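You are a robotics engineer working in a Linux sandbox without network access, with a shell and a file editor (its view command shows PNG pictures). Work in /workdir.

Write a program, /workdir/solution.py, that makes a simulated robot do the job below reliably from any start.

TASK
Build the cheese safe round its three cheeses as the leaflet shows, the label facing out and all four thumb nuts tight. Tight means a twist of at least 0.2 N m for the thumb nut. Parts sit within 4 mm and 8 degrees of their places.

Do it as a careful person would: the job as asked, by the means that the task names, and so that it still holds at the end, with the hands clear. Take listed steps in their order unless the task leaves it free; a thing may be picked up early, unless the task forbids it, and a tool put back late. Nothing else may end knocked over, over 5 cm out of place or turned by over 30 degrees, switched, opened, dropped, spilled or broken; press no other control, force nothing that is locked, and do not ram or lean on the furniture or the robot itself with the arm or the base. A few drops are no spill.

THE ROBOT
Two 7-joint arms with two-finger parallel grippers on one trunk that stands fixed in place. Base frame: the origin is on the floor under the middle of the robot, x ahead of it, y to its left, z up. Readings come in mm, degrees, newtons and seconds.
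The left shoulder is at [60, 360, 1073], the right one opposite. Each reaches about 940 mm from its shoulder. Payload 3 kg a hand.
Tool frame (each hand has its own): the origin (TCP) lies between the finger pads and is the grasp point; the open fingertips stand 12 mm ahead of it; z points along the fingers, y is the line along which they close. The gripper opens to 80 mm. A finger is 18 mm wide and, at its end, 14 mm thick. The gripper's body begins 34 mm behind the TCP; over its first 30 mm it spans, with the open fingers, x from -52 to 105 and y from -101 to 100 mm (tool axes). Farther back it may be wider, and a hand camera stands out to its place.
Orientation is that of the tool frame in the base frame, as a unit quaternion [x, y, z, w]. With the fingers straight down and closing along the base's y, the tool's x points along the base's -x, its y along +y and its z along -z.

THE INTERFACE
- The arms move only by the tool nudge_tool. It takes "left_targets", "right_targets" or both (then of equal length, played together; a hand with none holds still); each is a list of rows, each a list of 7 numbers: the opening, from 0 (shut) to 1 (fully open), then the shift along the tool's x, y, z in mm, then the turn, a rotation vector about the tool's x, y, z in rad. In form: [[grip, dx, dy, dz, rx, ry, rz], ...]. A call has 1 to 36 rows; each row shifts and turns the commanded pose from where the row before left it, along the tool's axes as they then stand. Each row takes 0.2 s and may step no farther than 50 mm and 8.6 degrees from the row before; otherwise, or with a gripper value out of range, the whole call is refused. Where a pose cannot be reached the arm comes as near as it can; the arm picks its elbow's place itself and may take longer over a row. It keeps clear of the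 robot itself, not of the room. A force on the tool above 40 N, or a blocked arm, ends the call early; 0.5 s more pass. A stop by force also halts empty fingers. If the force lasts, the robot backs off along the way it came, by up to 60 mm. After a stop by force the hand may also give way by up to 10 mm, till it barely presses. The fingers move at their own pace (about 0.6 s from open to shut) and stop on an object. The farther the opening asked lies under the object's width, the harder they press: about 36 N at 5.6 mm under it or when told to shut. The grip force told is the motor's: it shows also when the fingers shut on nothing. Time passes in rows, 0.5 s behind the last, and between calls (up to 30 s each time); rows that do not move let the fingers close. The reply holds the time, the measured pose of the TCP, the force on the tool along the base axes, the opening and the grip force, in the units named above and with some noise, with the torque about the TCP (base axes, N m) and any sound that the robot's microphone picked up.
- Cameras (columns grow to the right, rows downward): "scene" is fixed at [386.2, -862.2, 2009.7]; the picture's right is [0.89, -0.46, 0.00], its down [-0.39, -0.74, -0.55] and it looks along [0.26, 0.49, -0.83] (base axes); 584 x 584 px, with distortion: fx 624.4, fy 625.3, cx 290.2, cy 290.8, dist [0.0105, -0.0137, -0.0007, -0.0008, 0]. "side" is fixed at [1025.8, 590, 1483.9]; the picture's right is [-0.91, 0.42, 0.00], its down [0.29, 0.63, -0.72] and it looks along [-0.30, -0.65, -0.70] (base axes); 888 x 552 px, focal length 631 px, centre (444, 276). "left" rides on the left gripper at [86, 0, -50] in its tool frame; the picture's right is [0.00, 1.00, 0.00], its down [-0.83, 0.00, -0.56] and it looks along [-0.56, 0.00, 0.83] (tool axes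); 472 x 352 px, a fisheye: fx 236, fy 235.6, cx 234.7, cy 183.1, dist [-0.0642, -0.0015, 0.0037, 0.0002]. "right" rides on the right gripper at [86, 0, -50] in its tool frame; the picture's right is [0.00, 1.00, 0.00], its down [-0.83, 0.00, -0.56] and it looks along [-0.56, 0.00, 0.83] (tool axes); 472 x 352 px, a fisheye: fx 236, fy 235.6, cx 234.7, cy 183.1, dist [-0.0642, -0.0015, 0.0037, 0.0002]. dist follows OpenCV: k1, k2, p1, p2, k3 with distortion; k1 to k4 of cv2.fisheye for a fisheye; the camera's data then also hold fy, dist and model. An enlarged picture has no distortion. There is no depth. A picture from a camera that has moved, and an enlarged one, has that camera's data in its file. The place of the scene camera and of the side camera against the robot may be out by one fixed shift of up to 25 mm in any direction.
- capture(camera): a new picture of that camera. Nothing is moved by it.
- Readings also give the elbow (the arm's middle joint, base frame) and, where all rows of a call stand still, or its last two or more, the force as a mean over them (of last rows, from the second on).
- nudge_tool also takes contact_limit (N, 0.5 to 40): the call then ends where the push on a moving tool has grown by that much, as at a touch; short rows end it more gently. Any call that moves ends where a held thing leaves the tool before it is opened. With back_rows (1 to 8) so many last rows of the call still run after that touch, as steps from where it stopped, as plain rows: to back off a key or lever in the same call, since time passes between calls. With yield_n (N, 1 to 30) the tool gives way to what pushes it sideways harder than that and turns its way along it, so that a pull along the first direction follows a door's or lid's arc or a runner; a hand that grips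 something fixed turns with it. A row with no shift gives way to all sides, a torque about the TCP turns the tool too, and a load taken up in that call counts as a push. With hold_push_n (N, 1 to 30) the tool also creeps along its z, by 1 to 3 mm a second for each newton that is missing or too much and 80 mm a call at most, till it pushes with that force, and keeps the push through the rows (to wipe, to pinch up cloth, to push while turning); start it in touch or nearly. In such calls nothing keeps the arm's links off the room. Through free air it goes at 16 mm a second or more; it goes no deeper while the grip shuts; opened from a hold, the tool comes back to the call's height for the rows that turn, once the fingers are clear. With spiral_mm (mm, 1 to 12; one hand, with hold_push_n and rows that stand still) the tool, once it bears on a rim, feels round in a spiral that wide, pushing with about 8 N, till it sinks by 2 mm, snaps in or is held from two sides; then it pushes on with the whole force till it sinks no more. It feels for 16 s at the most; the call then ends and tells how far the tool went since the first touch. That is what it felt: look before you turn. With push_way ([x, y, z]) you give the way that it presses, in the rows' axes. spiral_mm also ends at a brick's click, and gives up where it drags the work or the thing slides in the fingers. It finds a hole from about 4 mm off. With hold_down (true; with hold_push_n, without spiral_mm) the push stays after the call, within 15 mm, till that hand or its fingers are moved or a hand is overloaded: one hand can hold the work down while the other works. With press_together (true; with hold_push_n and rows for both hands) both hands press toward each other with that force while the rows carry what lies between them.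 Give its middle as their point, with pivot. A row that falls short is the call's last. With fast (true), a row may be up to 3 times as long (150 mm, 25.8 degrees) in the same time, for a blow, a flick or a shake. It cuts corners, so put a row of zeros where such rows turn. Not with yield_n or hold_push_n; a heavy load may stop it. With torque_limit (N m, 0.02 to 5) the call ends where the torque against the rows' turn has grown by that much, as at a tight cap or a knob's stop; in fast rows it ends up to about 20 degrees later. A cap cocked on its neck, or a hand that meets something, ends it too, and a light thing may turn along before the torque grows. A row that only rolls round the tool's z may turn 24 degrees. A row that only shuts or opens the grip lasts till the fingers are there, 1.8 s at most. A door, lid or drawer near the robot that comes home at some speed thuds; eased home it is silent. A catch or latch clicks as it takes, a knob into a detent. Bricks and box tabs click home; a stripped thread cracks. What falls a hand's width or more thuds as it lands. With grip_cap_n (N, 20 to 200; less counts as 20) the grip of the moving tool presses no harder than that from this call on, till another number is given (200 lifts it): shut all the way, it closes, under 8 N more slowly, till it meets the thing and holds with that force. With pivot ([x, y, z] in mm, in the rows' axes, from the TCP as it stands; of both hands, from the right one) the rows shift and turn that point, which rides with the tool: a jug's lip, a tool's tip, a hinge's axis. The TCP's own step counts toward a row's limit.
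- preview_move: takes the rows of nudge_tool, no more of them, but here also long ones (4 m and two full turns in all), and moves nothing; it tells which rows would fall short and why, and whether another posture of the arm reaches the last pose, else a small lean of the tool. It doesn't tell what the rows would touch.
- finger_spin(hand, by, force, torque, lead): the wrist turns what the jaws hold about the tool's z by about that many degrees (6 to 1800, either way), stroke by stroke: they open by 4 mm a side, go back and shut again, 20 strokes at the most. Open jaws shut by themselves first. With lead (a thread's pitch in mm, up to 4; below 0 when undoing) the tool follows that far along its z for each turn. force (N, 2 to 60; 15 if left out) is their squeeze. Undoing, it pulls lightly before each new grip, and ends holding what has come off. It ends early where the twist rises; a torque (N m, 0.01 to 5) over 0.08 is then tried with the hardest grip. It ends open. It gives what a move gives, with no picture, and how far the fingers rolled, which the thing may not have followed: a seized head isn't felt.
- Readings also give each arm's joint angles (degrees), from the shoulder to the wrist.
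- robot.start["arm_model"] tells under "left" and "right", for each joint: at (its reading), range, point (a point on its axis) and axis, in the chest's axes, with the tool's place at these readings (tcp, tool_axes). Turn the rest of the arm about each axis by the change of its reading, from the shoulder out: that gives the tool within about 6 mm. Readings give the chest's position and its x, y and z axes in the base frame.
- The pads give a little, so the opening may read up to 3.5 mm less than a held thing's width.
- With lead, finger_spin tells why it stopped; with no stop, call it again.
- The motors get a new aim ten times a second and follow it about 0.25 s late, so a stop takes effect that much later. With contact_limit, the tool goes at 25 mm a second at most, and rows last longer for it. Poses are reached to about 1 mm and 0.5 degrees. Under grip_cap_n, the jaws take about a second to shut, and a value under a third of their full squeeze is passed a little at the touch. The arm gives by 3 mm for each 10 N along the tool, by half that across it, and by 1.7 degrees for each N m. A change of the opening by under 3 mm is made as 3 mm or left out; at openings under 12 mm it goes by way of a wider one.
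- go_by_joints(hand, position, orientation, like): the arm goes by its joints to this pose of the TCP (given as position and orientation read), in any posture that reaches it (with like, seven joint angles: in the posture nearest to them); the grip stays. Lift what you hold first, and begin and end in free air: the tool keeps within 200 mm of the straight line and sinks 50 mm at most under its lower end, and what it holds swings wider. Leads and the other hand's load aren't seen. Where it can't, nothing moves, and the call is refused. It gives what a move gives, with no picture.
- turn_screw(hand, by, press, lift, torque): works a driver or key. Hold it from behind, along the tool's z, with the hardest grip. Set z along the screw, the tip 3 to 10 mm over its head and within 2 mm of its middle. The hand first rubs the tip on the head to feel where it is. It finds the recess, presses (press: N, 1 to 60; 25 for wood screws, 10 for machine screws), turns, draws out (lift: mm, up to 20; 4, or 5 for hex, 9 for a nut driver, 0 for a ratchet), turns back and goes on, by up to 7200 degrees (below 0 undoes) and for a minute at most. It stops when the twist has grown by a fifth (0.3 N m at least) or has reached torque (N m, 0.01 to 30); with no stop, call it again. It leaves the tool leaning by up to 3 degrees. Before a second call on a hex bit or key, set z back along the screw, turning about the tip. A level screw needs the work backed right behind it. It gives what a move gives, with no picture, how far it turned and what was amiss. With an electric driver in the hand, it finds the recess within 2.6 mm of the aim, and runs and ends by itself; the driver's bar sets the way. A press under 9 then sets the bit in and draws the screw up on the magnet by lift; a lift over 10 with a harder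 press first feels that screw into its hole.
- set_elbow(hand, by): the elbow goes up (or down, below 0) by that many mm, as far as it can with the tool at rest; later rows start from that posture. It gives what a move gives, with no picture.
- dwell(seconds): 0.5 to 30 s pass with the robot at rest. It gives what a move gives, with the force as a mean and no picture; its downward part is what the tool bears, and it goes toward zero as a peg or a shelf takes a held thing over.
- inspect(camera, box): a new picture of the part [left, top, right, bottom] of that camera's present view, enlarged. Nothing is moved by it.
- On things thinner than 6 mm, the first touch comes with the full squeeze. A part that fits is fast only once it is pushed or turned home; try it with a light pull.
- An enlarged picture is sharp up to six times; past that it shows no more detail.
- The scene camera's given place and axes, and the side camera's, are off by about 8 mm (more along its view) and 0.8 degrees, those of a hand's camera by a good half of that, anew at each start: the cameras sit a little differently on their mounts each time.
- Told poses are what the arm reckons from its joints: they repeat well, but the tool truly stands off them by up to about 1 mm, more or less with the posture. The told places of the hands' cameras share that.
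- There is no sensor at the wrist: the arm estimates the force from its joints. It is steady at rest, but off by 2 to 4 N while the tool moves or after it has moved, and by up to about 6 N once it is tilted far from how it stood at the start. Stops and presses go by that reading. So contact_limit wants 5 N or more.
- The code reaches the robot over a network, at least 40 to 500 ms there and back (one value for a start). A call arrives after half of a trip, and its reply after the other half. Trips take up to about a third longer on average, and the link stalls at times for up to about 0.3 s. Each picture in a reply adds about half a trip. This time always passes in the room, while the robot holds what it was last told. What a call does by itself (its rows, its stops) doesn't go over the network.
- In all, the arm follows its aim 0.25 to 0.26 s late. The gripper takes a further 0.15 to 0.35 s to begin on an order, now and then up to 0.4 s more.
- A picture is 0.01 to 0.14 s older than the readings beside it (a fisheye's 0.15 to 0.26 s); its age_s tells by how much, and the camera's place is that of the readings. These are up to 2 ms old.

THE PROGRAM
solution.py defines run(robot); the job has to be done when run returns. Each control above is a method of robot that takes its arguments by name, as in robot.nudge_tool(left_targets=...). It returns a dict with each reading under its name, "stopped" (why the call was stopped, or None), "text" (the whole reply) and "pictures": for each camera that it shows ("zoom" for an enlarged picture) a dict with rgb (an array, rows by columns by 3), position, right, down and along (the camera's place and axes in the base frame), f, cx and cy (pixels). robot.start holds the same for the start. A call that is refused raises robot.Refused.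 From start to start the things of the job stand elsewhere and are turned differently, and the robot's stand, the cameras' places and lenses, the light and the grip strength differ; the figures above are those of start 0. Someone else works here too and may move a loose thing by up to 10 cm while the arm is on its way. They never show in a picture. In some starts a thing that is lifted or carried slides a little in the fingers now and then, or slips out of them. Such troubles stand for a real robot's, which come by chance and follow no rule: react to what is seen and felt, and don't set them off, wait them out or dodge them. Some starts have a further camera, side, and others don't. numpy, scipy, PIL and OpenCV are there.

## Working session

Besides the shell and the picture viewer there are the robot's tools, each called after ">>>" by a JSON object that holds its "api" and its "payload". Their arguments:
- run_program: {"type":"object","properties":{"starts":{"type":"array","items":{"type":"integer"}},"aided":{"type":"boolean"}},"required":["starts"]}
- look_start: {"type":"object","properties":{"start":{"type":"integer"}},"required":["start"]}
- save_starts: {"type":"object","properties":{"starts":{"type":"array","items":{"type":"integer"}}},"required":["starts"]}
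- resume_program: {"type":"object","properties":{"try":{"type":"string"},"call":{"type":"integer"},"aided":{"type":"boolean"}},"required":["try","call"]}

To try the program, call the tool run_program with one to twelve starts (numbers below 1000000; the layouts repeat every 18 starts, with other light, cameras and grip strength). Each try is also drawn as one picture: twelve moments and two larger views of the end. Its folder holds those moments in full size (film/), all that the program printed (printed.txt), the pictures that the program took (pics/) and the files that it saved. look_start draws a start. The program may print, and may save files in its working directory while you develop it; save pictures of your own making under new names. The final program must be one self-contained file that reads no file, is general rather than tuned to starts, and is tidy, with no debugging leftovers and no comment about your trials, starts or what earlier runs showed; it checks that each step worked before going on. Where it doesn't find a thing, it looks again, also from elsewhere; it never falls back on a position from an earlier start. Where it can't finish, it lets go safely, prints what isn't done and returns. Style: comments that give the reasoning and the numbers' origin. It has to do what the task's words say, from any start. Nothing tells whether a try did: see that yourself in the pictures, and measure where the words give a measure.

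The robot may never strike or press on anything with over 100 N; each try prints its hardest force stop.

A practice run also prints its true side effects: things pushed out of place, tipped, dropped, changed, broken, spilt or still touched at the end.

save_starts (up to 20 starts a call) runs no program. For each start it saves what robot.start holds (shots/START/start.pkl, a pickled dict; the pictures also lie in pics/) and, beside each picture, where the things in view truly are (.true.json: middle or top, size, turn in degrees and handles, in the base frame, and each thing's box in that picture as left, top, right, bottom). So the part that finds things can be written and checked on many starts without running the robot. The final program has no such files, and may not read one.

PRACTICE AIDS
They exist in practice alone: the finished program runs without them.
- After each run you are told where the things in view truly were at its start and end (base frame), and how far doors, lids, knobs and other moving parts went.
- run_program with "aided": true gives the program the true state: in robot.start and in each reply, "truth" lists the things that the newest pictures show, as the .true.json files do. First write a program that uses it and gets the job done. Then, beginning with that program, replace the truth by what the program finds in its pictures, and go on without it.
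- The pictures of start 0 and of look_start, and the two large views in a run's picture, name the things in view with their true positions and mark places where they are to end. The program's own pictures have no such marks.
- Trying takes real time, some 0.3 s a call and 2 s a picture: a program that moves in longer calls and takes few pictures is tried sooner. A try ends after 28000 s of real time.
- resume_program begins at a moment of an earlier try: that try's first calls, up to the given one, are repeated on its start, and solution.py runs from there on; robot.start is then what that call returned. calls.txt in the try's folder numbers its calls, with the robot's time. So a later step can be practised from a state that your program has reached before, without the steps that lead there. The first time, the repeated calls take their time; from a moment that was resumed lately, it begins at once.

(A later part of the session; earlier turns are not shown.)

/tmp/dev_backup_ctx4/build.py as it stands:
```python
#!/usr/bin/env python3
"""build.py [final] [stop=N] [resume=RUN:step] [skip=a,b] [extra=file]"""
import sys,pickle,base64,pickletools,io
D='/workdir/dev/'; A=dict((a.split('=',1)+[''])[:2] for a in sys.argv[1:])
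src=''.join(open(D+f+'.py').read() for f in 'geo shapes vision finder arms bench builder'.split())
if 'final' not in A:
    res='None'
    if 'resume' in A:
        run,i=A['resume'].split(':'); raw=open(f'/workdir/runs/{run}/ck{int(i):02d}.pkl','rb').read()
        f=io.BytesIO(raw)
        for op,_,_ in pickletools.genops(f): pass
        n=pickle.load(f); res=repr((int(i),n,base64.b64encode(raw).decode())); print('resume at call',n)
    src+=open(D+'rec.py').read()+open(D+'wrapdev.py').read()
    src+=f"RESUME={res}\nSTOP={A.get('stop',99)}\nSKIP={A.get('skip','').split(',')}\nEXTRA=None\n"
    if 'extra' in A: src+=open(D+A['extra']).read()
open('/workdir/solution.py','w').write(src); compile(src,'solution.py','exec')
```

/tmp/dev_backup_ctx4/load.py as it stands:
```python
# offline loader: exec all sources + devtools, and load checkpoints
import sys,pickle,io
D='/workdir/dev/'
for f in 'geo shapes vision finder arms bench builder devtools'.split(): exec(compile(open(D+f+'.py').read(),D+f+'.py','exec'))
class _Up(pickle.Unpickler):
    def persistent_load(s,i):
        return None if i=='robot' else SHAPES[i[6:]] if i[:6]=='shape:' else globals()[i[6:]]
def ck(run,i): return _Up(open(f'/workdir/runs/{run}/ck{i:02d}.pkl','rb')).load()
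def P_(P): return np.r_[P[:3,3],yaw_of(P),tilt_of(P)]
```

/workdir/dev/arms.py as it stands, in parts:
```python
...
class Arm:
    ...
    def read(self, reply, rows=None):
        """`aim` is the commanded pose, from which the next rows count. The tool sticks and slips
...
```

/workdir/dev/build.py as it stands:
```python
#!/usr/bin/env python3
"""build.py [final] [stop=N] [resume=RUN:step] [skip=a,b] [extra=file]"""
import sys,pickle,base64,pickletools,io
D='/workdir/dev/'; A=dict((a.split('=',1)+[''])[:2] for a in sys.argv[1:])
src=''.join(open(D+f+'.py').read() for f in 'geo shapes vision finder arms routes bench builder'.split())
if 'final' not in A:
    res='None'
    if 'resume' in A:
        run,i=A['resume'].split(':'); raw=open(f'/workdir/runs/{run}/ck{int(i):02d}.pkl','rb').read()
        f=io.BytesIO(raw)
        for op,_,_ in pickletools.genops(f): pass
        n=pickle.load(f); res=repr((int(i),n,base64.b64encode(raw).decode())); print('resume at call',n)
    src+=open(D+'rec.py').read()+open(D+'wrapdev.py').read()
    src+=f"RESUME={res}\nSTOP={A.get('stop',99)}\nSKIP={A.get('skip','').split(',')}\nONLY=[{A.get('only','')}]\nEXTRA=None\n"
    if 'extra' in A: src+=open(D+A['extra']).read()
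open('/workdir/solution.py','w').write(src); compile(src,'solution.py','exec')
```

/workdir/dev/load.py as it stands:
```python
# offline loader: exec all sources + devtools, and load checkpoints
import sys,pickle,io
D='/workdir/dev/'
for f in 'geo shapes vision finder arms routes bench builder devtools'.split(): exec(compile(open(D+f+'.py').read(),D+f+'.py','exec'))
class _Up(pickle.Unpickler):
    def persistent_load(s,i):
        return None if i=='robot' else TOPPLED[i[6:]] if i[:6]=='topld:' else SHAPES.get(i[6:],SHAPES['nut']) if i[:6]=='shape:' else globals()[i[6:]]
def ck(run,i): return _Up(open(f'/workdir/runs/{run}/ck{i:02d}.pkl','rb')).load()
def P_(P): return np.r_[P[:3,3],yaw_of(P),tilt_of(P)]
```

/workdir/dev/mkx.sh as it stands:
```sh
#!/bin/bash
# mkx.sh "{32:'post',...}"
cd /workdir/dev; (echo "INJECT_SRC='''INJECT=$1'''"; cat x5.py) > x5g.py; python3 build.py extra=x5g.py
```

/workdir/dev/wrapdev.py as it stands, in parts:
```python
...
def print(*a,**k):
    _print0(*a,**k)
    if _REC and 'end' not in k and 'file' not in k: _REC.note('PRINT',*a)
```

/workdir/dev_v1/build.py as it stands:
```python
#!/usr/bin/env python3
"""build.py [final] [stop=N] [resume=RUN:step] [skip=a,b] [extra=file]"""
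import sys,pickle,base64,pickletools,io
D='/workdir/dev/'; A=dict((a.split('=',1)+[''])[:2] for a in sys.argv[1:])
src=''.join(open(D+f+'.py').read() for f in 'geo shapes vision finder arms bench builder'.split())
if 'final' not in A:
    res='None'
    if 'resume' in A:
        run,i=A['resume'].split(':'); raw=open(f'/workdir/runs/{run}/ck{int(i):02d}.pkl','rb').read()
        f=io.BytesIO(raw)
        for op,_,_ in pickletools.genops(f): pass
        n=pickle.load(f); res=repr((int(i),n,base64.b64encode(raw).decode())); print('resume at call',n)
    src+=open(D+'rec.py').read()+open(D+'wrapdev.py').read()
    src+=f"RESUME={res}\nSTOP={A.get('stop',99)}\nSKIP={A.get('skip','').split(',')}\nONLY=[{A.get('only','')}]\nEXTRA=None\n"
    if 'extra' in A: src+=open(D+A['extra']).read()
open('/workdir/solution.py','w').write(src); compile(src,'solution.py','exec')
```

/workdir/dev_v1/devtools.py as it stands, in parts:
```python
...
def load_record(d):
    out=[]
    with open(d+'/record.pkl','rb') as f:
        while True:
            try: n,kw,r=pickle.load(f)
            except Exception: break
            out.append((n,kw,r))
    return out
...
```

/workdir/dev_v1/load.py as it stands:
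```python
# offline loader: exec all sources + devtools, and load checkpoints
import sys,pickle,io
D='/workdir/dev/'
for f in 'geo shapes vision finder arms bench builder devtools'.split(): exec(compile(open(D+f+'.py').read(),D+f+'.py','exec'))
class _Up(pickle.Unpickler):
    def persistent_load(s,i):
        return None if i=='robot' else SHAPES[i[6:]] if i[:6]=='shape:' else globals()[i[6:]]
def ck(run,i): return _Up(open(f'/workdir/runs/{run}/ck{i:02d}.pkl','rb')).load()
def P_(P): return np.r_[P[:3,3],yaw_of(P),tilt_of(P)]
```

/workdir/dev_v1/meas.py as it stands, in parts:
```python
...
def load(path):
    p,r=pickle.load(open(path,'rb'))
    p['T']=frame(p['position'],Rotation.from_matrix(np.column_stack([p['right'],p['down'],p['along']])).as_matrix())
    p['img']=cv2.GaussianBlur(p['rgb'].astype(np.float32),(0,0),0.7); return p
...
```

```bash
cd /workdir
ls -la --time-style=full-iso runs/017_start*/log.txt | awk '{print $7,$9}'; dev/lg 017_start28 1 2 200
```

```text
19:03:16.868362161 runs/017_start26/log.txt
19:02:13.040365028 runs/017_start27/log.txt
17:55:11.028545652 runs/017_start28/log.txt
18:21:32.608474625 runs/017_start29/log.txt
20:16:31.612164798 runs/017_start30/log.txt
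19:05:42.492355621 runs/017_start31/log.txt
18:34:14.894376325 runs/017_start32/log.txt
18:33:04.508564622 runs/017_start33/log.txt
18:28:55.448454737 runs/017_start34/log.txt
18:15:46.164994362 runs/017_start35/log.txt
18:13:27.064496430 runs/017_start36/log.txt
18:33:36.156442131 runs/017_start37/log.txt
[18 18] ===== 1 clear the roof out of the way
[19 38] play r6 [ 825.8 -436. 836.9 262.13 0.23 0.26] w29.0 g0.1 F[-0.3 0.8 0.3] l10 [ 640. 470.5 1019.9 180. -0. -0.11] w80.0 g0.0 F[ 0.3 0. -1.6] 
[20 38] fit roof sup 0.12 d [-1.2 -3.32 0.03 0. 0.01 -1.86] at [ 822.49 -434.84 740.01 -99.72 0.01]
[20 38] PRINT Starting the step again: the roof isn't where it was.
[21 40] play l2 [ 640.2 470.2 1019.9 179.89 0. -0.11] w80.0 g0.0 F[ 0.2 0.1 -1.5] r2 [ 825.8 -436.2 836.9 262.13 0.23 0.26] w29.0 g0.1 F[-0.2 1. 0.3] 
[22 42] play r9 [ 825. -465.2 1008.9 319.14 -0.29 0.13] w79.8 g0.1 F[-0.7 0.9 -0.1] 
[24 45] play r14 [ 787.1 -468.5 1011.2 219.26 -0.32 0.12] w79.8 g0.0 F[ 0.2 -0.1 -0.7] 
[26 49] play r14 [ 800.9 -392.2 1009.5 119.07 -0. 0. ] w79.8 g0.1 F[-0.7 0.6 -0.2] 
[27 49] make_out wide roof sup 0.94 middle [ 880.26 -508.4 756.55] yaw 82 tilt 0 up [-0. -0. 1.]
[28 54] play r5 [ 837.3 -460.2 894.3 115. 0.17 0.38] w79.8 g0.0 F[-0.4 0.9 1.2] 
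[30 58] play r14 [ 826.5 -533.4 895.3 214.8 0.03 0.11] w79.8 g0.1 F[-0.8 0.4 0.8] 
[32 62] play r14 [ 826.6 -524.6 895.3 314.61 -0.04 0.11] w79.8 g0.1 F[ 0.1 -0.8 -0.2] 
[33 62] make_out close roof sup 1.00 middle [ 880.13 -508.28 756.84] yaw 82 tilt 0 up [-0. -0. 1.]
[33 62] EXC Traceback (most recent call last):
[33 62] PRINT 
[34 66] play l2 [ 640.4 470.2 1020. 179.89 0. -0.11] w80.0 g0.0 F[-0.4 0.7 -1.6] r2 [ 826.6 -524.5 895.3 314.61 -0.04 0.11] w79.8 g0.0 F[ 0. -0.4 -0.3] 
[35 66] play l2 [ 640.4 470.2 1020. 179.89 0. -0.11] w80.0 g0.0 F[-0.5 0.6 -1.5] 
[36 71] play r18 [ 629.6 -539.9 1019.2 179.89 -0.34 0.11] w79.8 g0.1 F[0. 0.5 0.3] 
```

```bash
cd /workdir; dev/lg 017_start29 11 12 210 | head -60; cat /tmp/j.py
```

```text
[178 293] ===== 11 post 4
[179 297] play l11 [700.2 346.6 906.4 105.37 -0.14 0.18] w39.1 g0.1 F[-1. -2.1 0.9] r13 [ 630. -540.1 1020.1 179.89 -0. 0. ] w39.1 g0.0 F[ 2.3 1. -0.7] 
[180 297] fit post sup 1.00 d [-0.3 0.03 -0.35 -0.03 0.08 0.23] at [ 699.88 347.44 739.25 -164.58 0.08]
[181 298] play l1 [700.2 346.9 886.8 105.53 -0.18 -0.14] w39.1 g0.0 F[-1.1 -3. 0.9] 
[182 300] play l7 [700. 348.1 861.7 105.53 -0.18 -0.14] w39.1 g0.1 F[ 0.7 -3. 0.3] CL7 
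[183 301] play l1 [700. 348. 861.7 105.53 0.3 -0.2 ] w26.0 g29.7 F[-0.7 -3. 1.3] 
[184 302] play l2 [700.1 348.1 884.7 105.53 0.3 -0.2 ] w26.0 g30.1 F[ 0.2 -2.4 0.4] 
[186 304] stopped nudge_tool stopped in row 6 (left hand): the held thing left the tool; the commanded pose is now the measured one
[186 304] play l19 [658.6 265.8 883.1 112.59 0.48 -0.1 ] w0.0 g22.9 F[-2. -3.6 1.7] 
[186 304] PRINT Starting the step again: stopped in row 6 (left hand): the held thing left the tool; the commanded pose is now the measured one.
[187 305] play l2 [658.6 265.6 883. 112.59 0.32 -0.06] w0.0 g23.6 F[ 0.3 -2.6 -0.7] r2 [ 630. -540.2 1020.2 180. -0. -0.11] w39.1 g0.1 F[ 1.9 0.6 -1.1] 
[188 306] play l1 [658.6 265.6 883. 112.59 0.32 -0.06] w39.1 g0.2 F[ 0.3 -2.5 -0.7] 
[189 307] play l2 [658.7 265.1 927.9 112.59 0.32 -0.06] w39.1 g0.0 F[-0.8 -3.2 0.9] 
[190 310] play l12 [ 704.1 287.5 1010.5 25.88 0.03 0.11] w80.0 g0.1 F[ 0.6 -3.1 0.1] 
[192 314] play l14 [ 628.9 304.8 1010.1 126.25 0.26 0. ] w80.0 g0.0 F[ 1.9 -2.3 0. ] 
[194 317] play l14 [ 624.1 229.7 1009.6 225.79 -0.19 -0.17] w80.0 g0.1 F[-0.5 -1.1 1.1] 
[195 317] make_out wide post sup 0.85 middle [610.06 264.09 752.38] yaw 137 tilt 90 up [ 0. 1. -0.]
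[196 321] play l4 [574.3 228. 895.5 225.18 0.24 0.27] w80.0 g0.0 F[-0.9 -3.9 1.5] 
[198 325] play l14 [581.6 305.2 895.3 125.08 0.1 0.05] w80.0 g0.2 F[-0.5 -2.9 -2. ] 
[200 329] play l15 [655.5 285.6 935.1 24.96 0.14 0.09] w80.0 g0.1 F[ 1. -1.4 -0.4] 
[201 329] make_out close post sup 0.98 middle [610.57 263.95 752.48] yaw 137 tilt 90 up [ 0. 1. -0.]
[204 332] play r4 [ 629.4 -540.2 1110.4 179.89 0. -0.11] w39.1 g0.1 F[1.4 0.9 0.1] 
[205 332] REFUSED go_by_joints it found no way there; nothing moved
[205 332] PRINT The right arm keeps its posture.
[206 340] play r19 [546.2 137.3 799.7 223.81 -59.8 -0.15] w39.1 g0.0 F[ 0.9 -0.6 -3.5] l21 [ 641.9 441.8 1006.8 156.68 0.09 0.14] w80.0 g0.0 F[ 1. -4.2 -0.2] 
[206 340] PRINT Starting the step again: right hand out of reach, approached as far as the arm can.
[207 341] play l2 [ 642. 441.8 1006.8 156.57 0.09 0.14] w80.0 g0.0 F[ 1. -4.1 -0.2] r2 [546.3 137.2 800. 223.96 -59.85 0.11] w39.1 g0.1 F[ 0.9 -0.7 -3.4] 
[209 345] play l10 [ 575.6 228.3 1009.2 225.03 -0.02 0.26] w80.0 g0.1 F[-0.7 -3.7 0.1] r17 [ 630.4 -539.4 1021.5 179.89 0.11 0. ] w39.1 g0.0 F[ 1.9 -0.3 1.2] 
[211 349] play l14 [ 582.1 305.3 1008.8 125.38 -0.1 -0.05] w80.0 g0.0 F[-0.3 -2.5 2.4] 
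[213 352] play l14 [ 655.9 285.3 1010.3 24.96 0.05 0.22] w80.0 g0.2 F[ 0. -2.9 -0.3] 
[214 352] make_out wide post sup 0.92 middle [610.27 263.6 752.53] yaw 137 tilt 90 up [-0. 1. -0.]
[215 356] play l4 [654.9 284.4 894.8 25.07 0.05 0.22] w80.0 g0.1 F[ 1.2 -2.6 0.8] 
[217 360] play l14 [582. 304.6 895.3 125.23 -0.31 0.1 ] w80.0 g0.0 F[ 0.4 -1.7 -0.1] 
[219 364] play l14 [574.8 228.1 894.8 224.92 0.17 -0.19] w80.0 g0.1 F[ 1.3 -2. 1.1] 
[220 364] make_out close post sup 0.98 middle [610.75 263.79 752.57] yaw 137 tilt 90 up [-0. 1. 0.]
[221 366] play r2 [ 630.2 -539.9 1020.4 179.89 0.11 0. ] w39.1 g0.0 F[1.4 0.9 0.5] 
[225 372] play r3 [ 629.7 -540.1 1109.9 180. -0. -0.11] w39.1 g0.2 F[ 1.9 -0.5 0. ] 
[226 372] REFUSED go_by_joints it found no way there; nothing moved
[226 372] PRINT The right arm keeps its posture.
[227 378] play r19 [546.8 136.7 798.7 223.92 -59.76 0.03] w39.1 g0.0 F[ 0.2 -1.3 -3.6] l8 [ 639.7 469.9 1020.9 180. 0.11 -0.34] w80.0 g0.1 F[-1.3 -4.1 -1. ] 
[227 378] PRINT Starting the step again: right hand out of reach, approached as far as the arm can.
[228 380] play l2 [ 639.8 469.9 1020.9 180. 0.11 -0.34] w80.0 g0.1 F[-1.3 -4.2 -1. ] r2 [546.9 136.7 798.9 223.96 -59.85 0.11] w39.1 g0.1 F[ 0.3 -1.3 -3.6] 
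[230 384] play l7 [ 575.4 228.5 1011.2 225.03 -0.12 0.3 ] w80.0 g0.1 F[-2. -3.1 -0.4] r17 [ 629.3 -539.8 1022. 179.89 -0. 0. ] w39.1 g0.0 F[ 3. -0.1 1.6] 
[232 388] play l14 [ 582.2 304.8 1010.4 124.97 -0.31 0.1 ] w80.0 g0.1 F[-1. -2.1 -0.1] 
[234 391] play l14 [ 656.3 285.4 1010.3 25.07 -0.14 -0.09] w80.0 g0.1 F[-1.2 -2.2 1. ] 
[235 391] make_out wide post sup 0.90 middle [610.6 263.95 752.55] yaw 137 tilt 90 up [-0. 1. -0.]
[236 395] play l4 [656.3 285.4 894.9 25.18 -0.02 -0.11] w80.0 g0.0 F[-0.3 -1.3 1.5] 
[238 399] play l14 [581.3 304.8 894.8 125.08 0.06 -0.36] w80.0 g0.0 F[ 0.2 -3.9 1.3] 
[240 402] play l14 [575.6 228.5 894.8 225.18 -0. 0. ] w80.0 g0.0 F[-0.6 -3.2 -1.7] 
[241 402] make_out close post sup 0.98 middle [610.61 264.05 752.39] yaw 137 tilt 90 up [-0. 1. -0.]
[242 405] play r2 [ 629.2 -539.6 1020.4 179.89 -0. 0.11] w39.1 g0.1 F[1.6 0.3 0.8] 
[246 410] play r3 [ 629.8 -540.1 1109.6 180. -0.23 0. ] w39.1 g0.0 F[ 2.2 0.6 -0.1] 
[247 410] REFUSED go_by_joints it found no way there; nothing moved
[247 410] PRINT The right arm keeps its posture.
[248 418] play r19 [544.9 139.4 799.8 223.71 -60. -0.11] w39.1 g0.1 F[ 0. -1.5 -3. ] l8 [ 640.3 470. 1019.8 179.89 -0. 0. ] w80.0 g0.1 F[-0.9 -4.4 -0.3] 
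[248 418] PRINT Starting the step again: right hand out of reach, approached as far as the arm can.
[249 419] play l2 [ 640.3 469.9 1019.7 179.89 -0. 0. ] w80.0 g0.1 F[-0.9 -4.5 -0.3] r2 [545.2 139.1 800. 223.83 -60.15 0.01] w39.1 g0.0 F[ 0. -1.7 -2.9] 
[251 423] play l7 [ 575.5 228.3 1010.5 225.18 -0.02 0.26] w80.0 g0.1 F[ 0.5 -2.3 0.3] r17 [ 632.7 -539.4 1020.6 180.23 0.34 0.23] w39.1 g0.0 F[ 1.4 -0.3 -1.4] 
[253 427] play l14 [ 581.9 305.8 1010.5 124.97 -0.05 0.1 ] w80.0 g0.1 F[ 1. -2.2 1.5] 
[255 430] play l14 [ 656.1 285.3 1009.9 25.18 0.07 0.34] w80.0 g0.1 F[-0.1 -2.5 -0.4] 
exec(open('/workdir/dev/load.py').read())
def records(d):
    with open(d+'/record.pkl','rb') as f:
        while True:
            try: yield pickle.load(f)
            except EOFError: return
run,h,a,b=sys.argv[1],sys.argv[2],int(sys.argv[3]),int(sys.argv[4])
for i,(n,kw,r) in enumerate(records('/workdir/runs/'+run)):
    if a<=i<=b and not isinstance(r,str) and h+'_position' in r and (h+'_targets' in kw or n!='nudge_tool') and n not in('inspect','capture'):
        print(i,n,len(kw.get(h+'_targets',[])),np.round(r[h+'_position']),np.round(r[h+'_joint angles']),np.round(r[h+'_elbow']),r[h+'_contact_force'],[ (k,r[k]) for k in r if 'reach' in k])
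    if i==0 and a==0: print([(j['range']) for j in r['arm_model'][h]['joints']] if 'joints' in r['arm_model'][h] else r['arm_model'][h])
```

```bash
cd /workdir; python3 /tmp/j.py 017_start29 right 200 209 | cut -c1-260; python3 - <<'E'
exec(open('/workdir/dev/load.py').read())
R=load_record('/workdir/runs/017_start29')
for i in (202,203,205,206): print(i,R[i][0],R[i][2] if isinstance(R[i][2],str) else R[i][2]['text'][:700])
E
```

```text
204 nudge_tool 4 [ 629. -540. 1110.] [-18.   7.   1. 104.   0.  69. -18.] [ 175. -397. 1376.] [1.4, 0.9, 0.1] []
206 nudge_tool 21 [546. 137. 800.] [116.  99. -72. 108. 164.  38. -75.] [  -7.  -49. 1000.] [0.9, -0.6, -3.5] [('right hand out of reach, approached as far as the arm can', 'row 17 (row 17: joint 2, 5 at its end (1 is at the shoulder); short by 11.0 mm and 2.0
207 nudge_tool 2 [546. 137. 800.] [116.  99. -72. 108. 164.  38. -75.] [  -7.  -49. 1000.] [0.9, -0.7, -3.4] []
209 nudge_tool 17 [ 630. -539. 1022.] [ 51.  60. -92. 107.  61.  84. -54.] [ 295. -198. 1231.] [1.9, -0.3, 1.2] []
202 preview_move right hand would fall short: row 17, 18 (row 17: joint 2, 5 at its end (1 is at the shoulder); short by 10.0 mm and 2.0 degrees; no clear posture reaches the last pose from here; it does with the tool turned by [-4.0, -5.0, -14.0] degrees about the base axes)
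203 preview_move every row is in reach
205 go_by_joints it found no way there; nothing moved
206 nudge_tool clock: 339.6
left_position: [641.9, 441.8, 1006.8]
left_orientation: [0.202, 0.979, -0.001, -0.001]
left_contact_force: [1.0, -4.2, -0.2]
left_moment: [0.59, 0.14, -0.16]
left_gripper_width: 80.0
left_grip_force: 0.0
left_joint angles: [-20.6, 10.8, 13.2, 114.7, -2.9, 54.9, -29.3]
left_elbow: [195.9, 390.9, 1368.0]
right_position: [546.2, 137.3, 799.7]
right_orientation: [-0.324, 0.804, 0.187, 0.462]
right_contact_force: [0.9, -0.6, -3.5]
right_moment: [0.14, -0.3, 0.32]
right_gripper_width: 39.1
right_grip_force: 0.0
right_joint angles: [116.4, 98.6, -71.6, 107.6, 163.7, 38.5, -74.7]
right_elbow: [-7.1, -49.0, 999.9]
right hand out of reach, approached as far as the arm can: row 17 (row 17:
```

```bash
cd /workdir; dev/lg 017_start30 7 8 170 | grep -v "play.*w[78][0-9]\.\|play l2 " | head -120
```

```text
[98 196] ===== 7 washed cheese
[99 202] play r15 [ 619.2 -118. 820.6 268.38 0.24 0.08] w58.1 g0.1 F[-2.3 -0.3 -1.9] 
[100 202] fit washed cheese sup 1.00 d [-1.61 1.37 -0.32 -0. 0.01 -0. ] at [ 620.96 -118.99 747.94 -91.67 0.01]
[101 204] play r1 [ 621.3 -116.4 800.3 268.38 0.16 0. ] w58.1 g0.0 F[-3.8 1.1 0.4] 
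[102 206] play r9 [ 620.5 -116.4 763.9 268.38 -0.33 0.16] w58.1 g0.0 F[-2.3 0.4 0.6] CL7 
[103 208] play r1 [ 620.5 -116.3 764. 268.38 -0.33 0.16] w42.7 g10.3 F[-2.3 0.3 0.7] 
[104 209] play r1 [ 620.9 -115.8 779. 268.38 -0.33 0.16] w42.7 g10.0 F[-0.2 0.5 -2.9] 
[105 213] stopped nudge_tool stopped in row 15 (right hand): the held thing left the tool; the commanded pose is now the measured one
[105 213] play r32 [ 701. -274. 856.5 268.38 -0.16 -0. ] w40.7 g0.1 F[-1.2 1.7 -1.2] 
[105 213] PRINT Starting the step again: stopped in row 15 (right hand): the held thing left the tool; the commanded pose is now the measured one.
[107 216] play r1 [ 701.2 -273.7 856.8 268.54 -0.16 -0. ] w56.8 g0.1 F[-0.5 1.5 -0.3] 
[108 218] play r3 [ 700.6 -274.1 914.2 268.38 -0.08 0.08] w56.8 g0.1 F[-0.7 0.4 -0.2] 
[114 229] make_out wide washed cheese sup 0.96 middle [ 701.15 -258.1 757.86] yaw 12 tilt 0 up [ 0. -0. 1.]
[120 245] make_out close washed cheese sup 1.00 middle [ 701.59 -257.73 758.02] yaw 18 tilt 180 up [ 0. -0. -1.]
[122 254] play r14 [ 721.6 -208.9 800.7 249.55 53.81 0.15] w56.8 g0.0 F[-2.2 -0.2 -0.4] 
[123 254] fit washed cheese sup 0.91 d [ 0.59 0.59 0.11 0.01 0. -15.14] at [ 701.69 -256.9 775.91 143.22 180. ]
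[124 257] play r2 [ 707.1 -219.9 787.1 263.47 54.6 0.45] w56.8 g0.0 F[-2.6 0.1 -0.4] 
[125 260] play r10 [ 701.7 -254.5 762.4 263.5 55.08 0.19] w56.8 g0.1 F[-2.4 0.8 -0.4] CL7 
[126 262] play r1 [ 701.7 -254.4 762.3 263.44 55.01 0.31] w42.7 g9.0 F[-2.3 0.7 -0.4] 
[127 263] play r1 [ 701.6 -254.8 776.2 263.57 54.97 0.24] w42.7 g9.2 F[-1.8 1.4 -1.3] 
[130 265] play r3 [ 740.5 -237.5 782.8 270.38 54.91 -0.19] w42.7 g9.4 F[-3.9 0.2 -0.4] 
[131 265] hold washed cheese sup 1.00 d(tool) [-0.91 -0.05 1.42 0. -0.64 -0. ] at [ 11.73 -0.05 -4.2 63.97 110.8 33.77]
[132 267] play r1 [ 739.9 -236.3 769.7 269.93 55.52 0.13] w42.7 g9.4 F[-3.5 -0.3 1.3] 
[133 269] play r5 [ 739.8 -236.6 763. 269.93 55.52 0.13] w42.7 g8.8 F[-2.1 1.1 1.3] CL7 
[134 271] play r1 [ 739.9 -236.6 763.1 269.5 55.49 0.08] w56.5 g0.1 F[-2.5 -0.2 -0.3] 
[135 272] play r3 [ 740.2 -184.9 798.8 269.82 55.78 -0.18] w56.5 g0.0 F[-2.5 1.2 0.2] 
[142 285] make_out wide washed cheese sup 0.96 middle [ 739.48 -240.51 757.65] yaw -8 tilt 0 up [0. 0. 1.]
[148 300] make_out close washed cheese sup 1.00 middle [ 739.69 -240.45 757.92] yaw 1 tilt 180 up [ 0. -0. -1.]
[150 307] play r12 [ 738.8 -185.4 798.2 271.29 55.02 0.33] w56.5 g0.0 F[0.1 1.2 2.1] 
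[151 307] fit washed cheese sup 0.11 d [ 6.41 0.53 0. 0. 0. -0.94] at [ 733.95 -243.35 775.92 -147.48 180. ]
[151 307] PRINT Starting the step again: the washed cheese isn't where it was.
[159 322] make_out wide washed cheese sup 0.88 middle [ 693.2 -282.2 757.84] yaw -10 tilt 180 up [ 0. -0. -1.]
[165 338] make_out close washed cheese sup 1.00 middle [ 693.55 -281.65 757.96] yaw -3 tilt 180 up [ 0. -0. -1.]
[167 346] play r15 [ 722. -244.1 806.8 232.74 45.03 0.27] w56.5 g0.0 F[-2.2 -1. 0.2] 
[168 346] fit washed cheese sup 0.98 d [-0.06 0.47 0.1 0. 0. -6.22] at [ 693.88 -281.31 775.86 149.42 179.99]
[169 348] play r1 [ 711. -252.8 792.4 239.48 44.94 0.2 ] w56.5 g0.1 F[-2.6 1.7 -2.1] 
[170 351] play r10 [ 695.9 -279.4 762.7 239.33 44.87 0.16] w56.5 g0.1 F[-3.1 -0.8 1. ] CL7 
[171 352] play r1 [ 696. -279.6 761.6 238.95 44.93 0.15] w42.9 g9.7 F[-2.1 -0.2 1.5] 
[172 354] play r1 [ 694.9 -279. 776.2 239.55 44.89 -0.38] w42.7 g9.7 F[-1.9 -1. 0.5] 
[175 357] play r7 [ 740.4 -237.5 782. 269.97 44.82 0.27] w42.7 g10.2 F[-2. 0.1 -0.5] 
[176 357] hold washed cheese sup 1.00 d(tool) [-0.67 -0.12 1.12 -0.01 1.01 -0. ] at [ 11.07 -0.12 -7.38 101.55 101.55 40.94]
[177 359] play r1 [ 739.5 -237. 769.1 270.25 44.28 -0.19] w42.7 g9.7 F[-2. 1.9 1. ] 
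[178 361] play r5 [ 739.9 -237.3 762.3 270.1 43.66 -0.04] w42.7 g9.3 F[-2.5 -0.2 -0.6] CL7 
[179 363] play r1 [ 739.8 -237.2 762.2 270.1 43.66 -0.04] w56.8 g0.0 F[-2.5 -0.2 0. ] 
[180 365] play r3 [ 740.1 -193. 808. 270.1 43.66 -0.04] w56.8 g0.1 F[-1.6 -0.4 -1.7] 
[187 377] make_out wide washed cheese sup 0.96 middle [ 739.89 -240.52 757.66] yaw 13 tilt 180 up [ 0. -0. -1.]
[193 391] make_out close washed cheese sup 1.00 middle [ 740.26 -240.33 757.99] yaw 19 tilt 180 up [ 0. -0. -1.]
[195 398] play r11 [ 733.8 -186. 799.3 277.39 54.89 0.55] w56.8 g0.1 F[-1.4 0.5 0. ] 
[196 398] fit washed cheese sup 0.96 d [-0.56 0.99 0.09 0.01 0.01 9.43] at [ 740.1 -239.2 775.9 -151.87 179.99]
[197 400] play r2 [ 741.1 -200.2 787.1 267.53 54.76 0.37] w56.8 g0.1 F[-1.2 1.2 0. ] 
[198 403] play r10 [ 740.2 -237. 761.7 268.41 55.13 -0.63] w56.8 g0.0 F[-4. 0.8 0.9] CL7 
[199 405] play r1 [ 740.1 -236.9 761.7 268.41 55.13 -0.63] w42.7 g9.1 F[-4.2 0.8 0.9] 
[200 406] play r1 [ 740. -237.2 775.9 268.54 55.09 -0.7 ] w42.7 g10.0 F[-2.9 -1.1 0.5] 
[203 409] play r2 [ 739.2 -237.6 782.2 270.18 55.34 0.18] w42.7 g9.6 F[-2.6 -0.6 0.4] 
[204 409] hold washed cheese sup 1.00 d(tool) [-0.83 -0.04 1.7 -0. -0.7 -0. ] at [ 12.21 -0.04 -4.37 120.38 69.5 63.77]
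[205 411] play r1 [ 740.3 -236.4 769.4 269.75 55.81 0.13] w42.7 g9.2 F[-2.7 1.9 0.4] 
[206 413] play r5 [ 740.3 -236.9 762.6 269.81 55.74 0.01] w42.7 g9.4 F[-1.6 -0.1 -0.7] CL7 
[207 414] play r1 [ 740.3 -236.9 762.8 269.81 55.74 0.01] w56.5 g0.0 F[-1.6 -0.2 -0.1] 
[208 416] play r3 [ 739.7 -184.2 798.1 269.81 55.74 0.01] w56.5 g0.0 F[-2.1 0. 0.3] 
[215 429] make_out wide washed cheese sup 0.96 middle [ 740.49 -241.07 757.84] yaw -12 tilt 0 up [0. 0. 1.]
[221 443] make_out close washed cheese sup 1.00 middle [ 740.74 -240.89 757.95] yaw -17 tilt 180 up [-0. 0. -1.]
[223 449] play r13 [ 744.1 -184.9 797.2 265.62 55.06 -0.18] w56.5 g0.1 F[-3.3 -1.8 -1.8] 
[224 449] fit washed cheese sup 0.97 d [ 0.71 0.68 0.12 0. -0.01 -8.32] at [ 741.04 -239.95 775.82 124.18 179.99]
[225 451] play r2 [ 739. -202.2 787.5 273.7 55.13 0.45] w56.5 g0.0 F[-2.3 1.8 2.3] 
[226 454] play r10 [ 741.1 -238.4 760.6 274.38 54.83 -0.17] w56.5 g0.1 F[-3.2 1. 1. ] CL7 
[227 456] play r1 [ 741.1 -238.2 760.8 274.38 54.83 -0.17] w42.7 g9.1 F[-3.1 1.1 1. ] 
[228 457] play r1 [ 741.1 -238.7 775.6 274.44 54.76 -0.29] w42.7 g9.1 F[-0.9 0.5 -1.8] 
[231 460] play r2 [ 739.7 -237.9 781.2 270.13 54.91 -0.06] w42.7 g9.3 F[-0.8 0.1 -0.8] 
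[232 460] hold washed cheese sup 1.00 d(tool) [-0.87 0.01 1.3 0.01 -0.8 -0. ] at [ 12.52 0.01 -5.75 32.43 121.01 17.11]
[233 462] play r1 [ 740.4 -237.8 767.6 269.93 55.56 0.31] w42.7 g9.1 F[-1.9 2.5 -0.2] 
[234 463] play r4 [ 739.9 -238.2 761.8 269.87 55.45 0.25] w42.7 g9.1 F[ 0.3 -0.4 1.1] CL7 
[235 465] play r1 [ 740. -238.2 762. 269.87 55.45 0.25] w56.5 g0.1 F[ 0.3 -0.3 1.6] 
[236 467] play r3 [ 739.8 -184.5 797.8 269.87 55.45 0.25] w56.5 g0.1 F[-1.4 1. -0.4] 
[243 479] make_out wide washed cheese sup 0.96 middle [ 740.26 -241.47 757.68] yaw 12 tilt 180 up [-0. -0. -1.]
[249 493] make_out close washed cheese sup 0.99 middle [ 740.49 -240.95 758. ] yaw 19 tilt 180 up [ 0. 0. -1.]
[253 508] play r16 [ 732.2 -186.5 798.4 277.48 55.18 0.39] w56.5 g0.1 F[-1.5 0.5 0.5] 
[254 508] fit washed cheese sup 0.98 d [-1. 0.35 0.11 -0. 0.01 -9.82] at [ 740.02 -240.01 775.89 -72.48 179.99]
[255 511] play r2 [ 729. -203.5 786.7 288.09 55.17 -0.18] w56.5 g0.1 F[-1.8 0.7 1.4] 
[256 514] play r10 [ 740.1 -237.9 761.8 287.49 55.03 -0.12] w56.5 g0.1 F[-2.9 1. 0. ] CL7 
[257 515] play r1 [ 740.1 -237.6 761.9 287.49 55.03 -0.12] w42.7 g10.0 F[-2.8 1. -0.1] 
[258 516] play r1 [ 739.9 -238.1 777. 287.36 55.05 0.13] w42.7 g9.6 F[-2.4 1.4 -0.3] 
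[261 519] play r4 [ 739.3 -238.5 781.9 269.94 54.83 -0.06] w42.7 g9.9 F[-2.4 0.9 0.3] 
[262 519] hold washed cheese sup 1.00 d(tool) [-0.76 -0.08 1.38 0. -0.66 -0. ] at [ 12.07 -0.08 -4.63 -159.18 0. -84.06]
[263 521] play r1 [ 740.2 -236.4 768.8 269.54 55.56 0.7 ] w42.7 g9.3 F[-0.5 0.8 -0.4] 
[264 523] play r4 [ 739.8 -236.9 761.8 269.67 55.56 0.45] w42.7 g9.5 F[-2.5 1.6 -0.7] CL7 
[265 524] play r1 [ 740. -237.1 762.3 270.26 55.85 -0.32] w56.8 g0.1 F[-2.8 1. 0.8] 
[266 526] play r3 [ 739.5 -183.8 798.3 270.26 55.85 -0.32] w56.8 g0.0 F[-2.4 1.8 0.6] 
[273 539] make_out wide washed cheese sup 0.93 middle [ 740.02 -240.35 757.7 ] yaw 13 tilt 180 up [ 0. -0. -1.]
[279 554] make_out close washed cheese sup 1.00 middle [ 740.18 -240.33 757.85] yaw 19 tilt 180 up [ 0. 0. -1.]
[281 561] play r11 [ 732.4 -186.1 798. 278.04 55.05 -0.17] w56.8 g0.0 F[-1.5 0.6 0.3] 
[282 561] fit washed cheese sup 0.97 d [ 0.84 0.61 0.11 0. -0.01 -9.17] at [ 740.14 -239.3 775.74 137.06 179.99]
[283 563] play r2 [ 729. -202.4 786.3 286.86 54.77 0.33] w56.8 g0.1 F[-0.1 0. 0.4] 
[284 566] play r10 [ 739.7 -236.8 761.3 287.27 55.15 -0.4 ] w56.8 g0.1 F[ 0. -0.9 0.6] CL7 
[285 568] play r1 [ 739.7 -236.8 761.4 287.27 55.15 -0.4 ] w42.7 g9.9 F[ 0. -0.7 0.5] 
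[286 569] play r1 [ 739.3 -237.2 775.8 287.16 55.19 -0.34] w42.7 g9.9 F[-2. -1.1 -0.1] 
[289 572] play r4 [ 739.8 -237.8 781.5 269.8 54.98 0.56] w42.7 g9.7 F[-3.5 0.5 -0.4] 
[290 572] hold washed cheese sup 1.00 d(tool) [-0.67 -0.05 1.36 -0. -0.55 -0. ] at [ 12.59 -0.05 -4.64 32.41 120.95 17.12]
[291 574] play r1 [ 739.7 -236.6 768.7 270.06 55.56 0.06] w42.7 g9.7 F[-2.2 0.3 -0.1] 
[292 576] play r5 [ 739.7 -236.8 761.7 270.13 55.63 -0.07] w42.7 g9.9 F[-1.5 -0.4 0.2] CL7 
[293 577] play r1 [ 739.7 -236.8 762. 270.13 55.63 -0.07] w56.8 g0.0 F[-1.6 -0.3 0.8] 
[294 579] play r3 [ 740.3 -183.7 797.9 270.06 55.56 0.06] w56.8 g0.0 F[-1.8 2.1 1.2] 
[301 592] make_out wide washed cheese sup 0.98 middle [ 739.73 -240.86 757.79] yaw 11 tilt 0 up [0. 0. 1.]
[307 606] make_out close washed cheese sup 1.00 middle [ 739.99 -240.69 758.01] yaw 18 tilt 180 up [ 0. -0. -1.]
[309 613] play r12 [ 733.8 -186.5 798.2 276.1 54.92 0.39] w56.8 g0.1 F[-2.5 0.4 2.4] 
[310 613] fit washed cheese sup 0.94 d [-1.08 -0.18 0.14 0. 0.01 12.68] at [ 740.05 -239.6 775.86 -96.19 179.99]
[311 615] play r2 [ 744.3 -201.7 787.5 263.98 54.62 -0.17] w56.8 g0.0 F[-1.7 0.8 1.6] 
[312 618] play r10 [ 740.6 -237.7 761.8 263.74 55.27 -0.11] w56.8 g0.0 F[-1.6 0.7 -0.7] CL7 
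[313 620] play r1 [ 740.6 -238. 761.6 263.81 55.21 -0.24] w42.7 g9.8 F[-2. 0.9 -0.4] 
[314 622] play r1 [ 740.3 -237.9 776.4 263.81 55.21 -0.24] w42.7 g9.3 F[-2.6 -0.2 -0.5] 
[317 624] play r2 [ 739.9 -237.4 781.9 270.31 55.2 -0.07] w42.7 g9.2 F[-2.6 0.4 -0.5] 
[318 624] hold washed cheese sup 1.00 d(tool) [-0.71 0.03 1.92 0.01 -0.59 0. ] at [ 12.01 0.03 -4.73 -159.09 0.01 -84.21]
[319 626] play r1 [ 740.3 -237.1 769.1 269.66 55.74 0.64] w42.7 g9.2 F[-3. 2.2 0.4] 
[320 628] play r5 [ 740.4 -237.5 762.1 270.51 55.63 -0.45] w42.7 g9.9 F[ 0.3 -2.1 -0.6] CL7 
[321 629] play r1 [ 740.5 -237.4 762. 269.89 55.63 -0.31] w56.8 g0.0 F[-0.7 0.7 0.5] 
[322 631] play r3 [ 740. -184.2 797.5 269.89 55.63 -0.31] w56.8 g0.1 F[-3. 0. -0.4] 
[329 644] make_out wide washed cheese sup 0.92 middle [ 739.92 -240.73 757.59] yaw 12 tilt 180 up [ 0. -0. -1.]
[335 658] make_out close washed cheese sup 1.00 middle [ 740.26 -240.75 757.96] yaw 18 tilt 180 up [ 0. -0. -1.]
[337 665] play r12 [ 734.5 -186.5 798.7 276.25 55.09 -0.06] w56.8 g0.0 F[-3.1 0.3 0.5] 
[338 665] fit washed cheese sup 0.99 d [ 0.94 0.55 0.13 0. -0.01 4.21] at [ 740.13 -239.67 775.83 122.18 179.99]
[339 667] play r1 [ 738.1 -201.3 786.4 272.47 54.94 -0.19] w56.8 g0.1 F[-2.6 0. -1. ] 
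```

```bash
cd /workdir; dev/lg 017_start30 12 13 170 | grep -v "play l2 " | sed -n '17,70p' | cut -c1-135
```

```text
[1968 3851] stopped nudge_tool stopped in row 9 (right hand): the held thing left the tool; the commanded pose is now the measured one
[1968 3851] play r28 [ 763.1 -252.7 885.3 270.16 -0.08 0.24] w0.0 g20.3 F[-2.4 0.4 0.7] l14 [654.9 313.6 976.4 149.36 -15.39 0.07] w19.
[1968 3851] PRINT Starting the step again: stopped in row 9 (right hand): the held thing left the tool; the commanded pose is now the m
[1970 3854] play r1 [ 762.9 -252.9 885.5 270.16 -0.08 0.24] w18.9 g0.0 F[-2.5 -0.1 0.9] 
[1971 3855] play r2 [ 762.8 -253.2 930.7 270.16 -0.08 0.24] w18.9 g0.0 F[-1.6 1.2 -0.4] 
[1973 3858] play r10 [ 808.3 -227.3 1009.7 337.16 -0.05 0.22] w80.1 g0.0 F[-0.9 -1.2 -0.2] l6 [ 639.8 470.1 1019.3 180.11 0.23 0.11] w1
[1975 3863] play r14 [ 737.2 -249.7 1010.2 237.23 0.21 0.15] w80.1 g0.1 F[-1.4 0.1 -2.4] 
[1977 3867] play r14 [ 726.2 -173.4 1009.4 137.29 -0. 0. ] w80.1 g0.0 F[-1.5 1.5 0.2] 
[1978 3867] make_out wide long panel sup 0.75 middle [ 802.63 -149.24 743.51] yaw 90 tilt 90 up [0. 1. 0.]
[1979 3874] play r4 [ 763.3 -117.5 915. 140.95 0.11 0.04] w80.1 g0.0 F[-2.4 -0.4 0.1] 
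[1981 3879] play r16 [ 778.6 -193.2 915.5 240.93 0.2 -0.12] w80.1 g0.1 F[-2.2 0.6 -0.8] 
[1983 3884] play r16 [ 820.7 -172.4 894.6 340.89 -0.15 0.21] w80.1 g0.1 F[-2.3 -0.3 -0.6] 
[1984 3884] make_out close long panel sup 0.68 middle [ 802.42 -148.85 743.43] yaw 90 tilt 90 up [-0. 1. 0.]
[1985 3894] play r14 [662.8 1.1 799.6 240. -0.04 0.16] w38.5 g0.1 F[-1.6 0.5 0.4] 
[1986 3894] fit nut sup 0.93 d [ 2.08 1.13 0.12 0. -0. -0. ] at [663.9 2.05 739.99 0. 0. ]
[1987 3896] play r1 [664.1 2.2 775.8 240. 0.02 0.26] w38.5 g0.1 F[-1.4 0.7 0.6] 
[1988 3898] play r6 [663.7 1.8 754.2 240. -0.04 0.16] w38.5 g0.1 F[-0.7 -1. -0.3] CL7 
[1989 3900] play r1 [664. 1.7 754.5 240. 0.14 -0.21] w24.2 g26.0 F[-2.1 -0.8 -1.8] 
[1990 3901] play r1 [664.3 2. 768.9 240.1 0.24 -0.27] w24.2 g26.0 F[-2.3 0. -3. ] 
[1992 3905] play r13 [ 618.8 -105.3 782.2 240. 0.04 -0.16] w24.2 g25.4 F[-1.1 0.8 -1. ] 
[1993 3905] hold nut sup 0.79 d(tool) [ 0. -0.05 -0.19 0. -0. 0. ] at [-0.29 -0.05 14.32 0. -0.14 0. ]
[1994 3907] play r1 [ 620.1 -105.3 767.1 240. -0.03 0.41] w24.2 g26.4 F[-2.1 1.2 -1.8] 
[1995 3909] STOP
[1995 3909] play r4 [ 619.8 -105.4 762.5 240. 0.04 -0.16] w24.2 g25.8 F[-3.5 0.7 1.5] CL7 
[1996 3910] play r1 [ 619.9 -105.4 762.6 240. 0.04 -0.16] w38.3 g0.0 F[-3.4 0.6 1.6] 
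[1997 3912] play r3 [ 619.2 -105.2 807.2 239.84 -0.02 -0.26] w38.3 g0.1 F[-2.7 1.1 -0.1] 
[1998 3912] fit nut sup 0.97 d [-0.19 0.74 0.14 -0. 0. -0. ] at [ 620.64 -105.38 748. -120. 0. ]
[1999 3917] play r17 [ 748. -149.3 778.7 360.46 -0. 0. ] w60.3 g0.0 F[-1.2 1.3 -0.9] 
[2000 3919] play r4 [ 748.2 -148.3 764.6 360.34 0.11 -0. ] w60.3 g0.1 F[-2.9 -0.1 1.4] CL7 
[2001 3922] STOP
[2001 3922] play r18 [ 747.9 -148.1 758.7 360.34 -0. 0. ] w60.3 g0.1 F[-1.6 0.6 -0.7] CL7 
[2003 3934] play r45 [790.4 -81.7 758.8 189.87 -0.58 -0.06] w60.5 g1.0 F[ 2. -3.3 10.6] {'hold_push_n': 10} 
[2004 3935] play r2 [787.2 -81.6 791.4 189.87 0.01 0.11] w60.3 g0.0 F[-2.7 1.3 0.6] 
[2006 3939] play r7 [ 695.2 -63.2 1009.8 146.9 -0.36 0.01] w80.1 g0.0 F[-2.1 1.2 0.9] 
[2008 3943] play r14 [ 716.9 -135.1 1009.3 247. 0.03 -0.16] w80.1 g0.1 F[-3.8 0.9 -2.3] 
[2010 3948] play r14 [ 785.6 -101.3 1008.8 346.45 -0.34 -0.04] w80.1 g0.1 F[-3.6 1.2 -1.1] 
[2011 3948] make_out wide long panel sup 0.75 middle [ 745.91 -101.22 743.61] yaw 114 tilt 90 up [ 0. 1. -0.]
[2012 3954] play r4 [ 794.8 -113.8 893.8 345.86 0.07 0.36] w80.1 g0.1 F[-3.8 0.8 -0.4] 
[2014 3958] play r14 [ 725.8 -146. 895.3 245.6 -0.03 0.16] w80.1 g0.0 F[-2.6 0.1 -0.3] 
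[2016 3963] play r14 [704.2 -72.6 895.1 145.56 -0. 0. ] w80.1 g0.0 F[-2.8 0. -0.5] 
[2017 3963] make_out close long panel sup 0.61 middle [ 746.4 -100.95 742.93] yaw 114 tilt 90 up [ 0. 1. -0.]
[2017 3963] make_out wide long panel sup 0.23 middle [ 684.58 -111.48 801.45] yaw 114 tilt 0 up [ 0. -0. 1.]
[2017 3963] make_out wide long panel sup 0.00 middle [768.66 76.06 817.5 ] yaw 29 tilt 0 up [0. 0. 1.]
[2017 3963] make_out wide long panel sup 0.18 middle [ 748.99 -100.31 801.52] yaw 110 tilt 0 up [0. 0. 1.]
[2017 3963] make_out wide long panel sup 0.15 middle [739.09 -77.49 801.32] yaw 25 tilt 0 up [-0. -0. 1.]
[2017 3963] make_out wide long panel sup 0.07 middle [ 889.18 -246.68 801.47] yaw 77 tilt 0 up [-0. -0. 1.]
[2017 3963] make_out wide long panel sup 0.15 middle [ 766.37 -165.58 801.65] yaw 26 tilt 0 up [-0. 0. 1.]
[2017 3963] make_out wide long panel sup 0.30 middle [708.03 -17.59 743.03] yaw 114 tilt 90 up [ 0. 1. -0.]
[2017 3963] make_out wide long panel sup 0.18 middle [794.73 -58.22 801.31] yaw 117 tilt 0 up [0. 0. 1.]
[2017 3963] make_out wide long panel sup 0.16 middle [638.07 -25.56 812.79] yaw 14 tilt 9 up [-0.13 -0.08 0.99]
[2017 3963] make_out wide long panel sup 0.31 middle [ 549.31 -248.69 798.22] yaw 63 tilt 13 up [-0.01 0.22 0.97]
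[2017 3963] make_out wide long panel sup 0.31 middle [ 559.61 -234.09 798.16] yaw 84 tilt 18 up [-0.04 0.31 0.95]
[2017 3963] make_out wide long panel sup 0.25 middle [ 781.61 -180.31 742.95] yaw 114 tilt 90 up [0. 1. 0.]
[2017 3963] make_out wide long panel sup 0.15 middle [ 702. -120.73 754.48] yaw 115 tilt 90 up [-0.11 0.99 -0. ]
```

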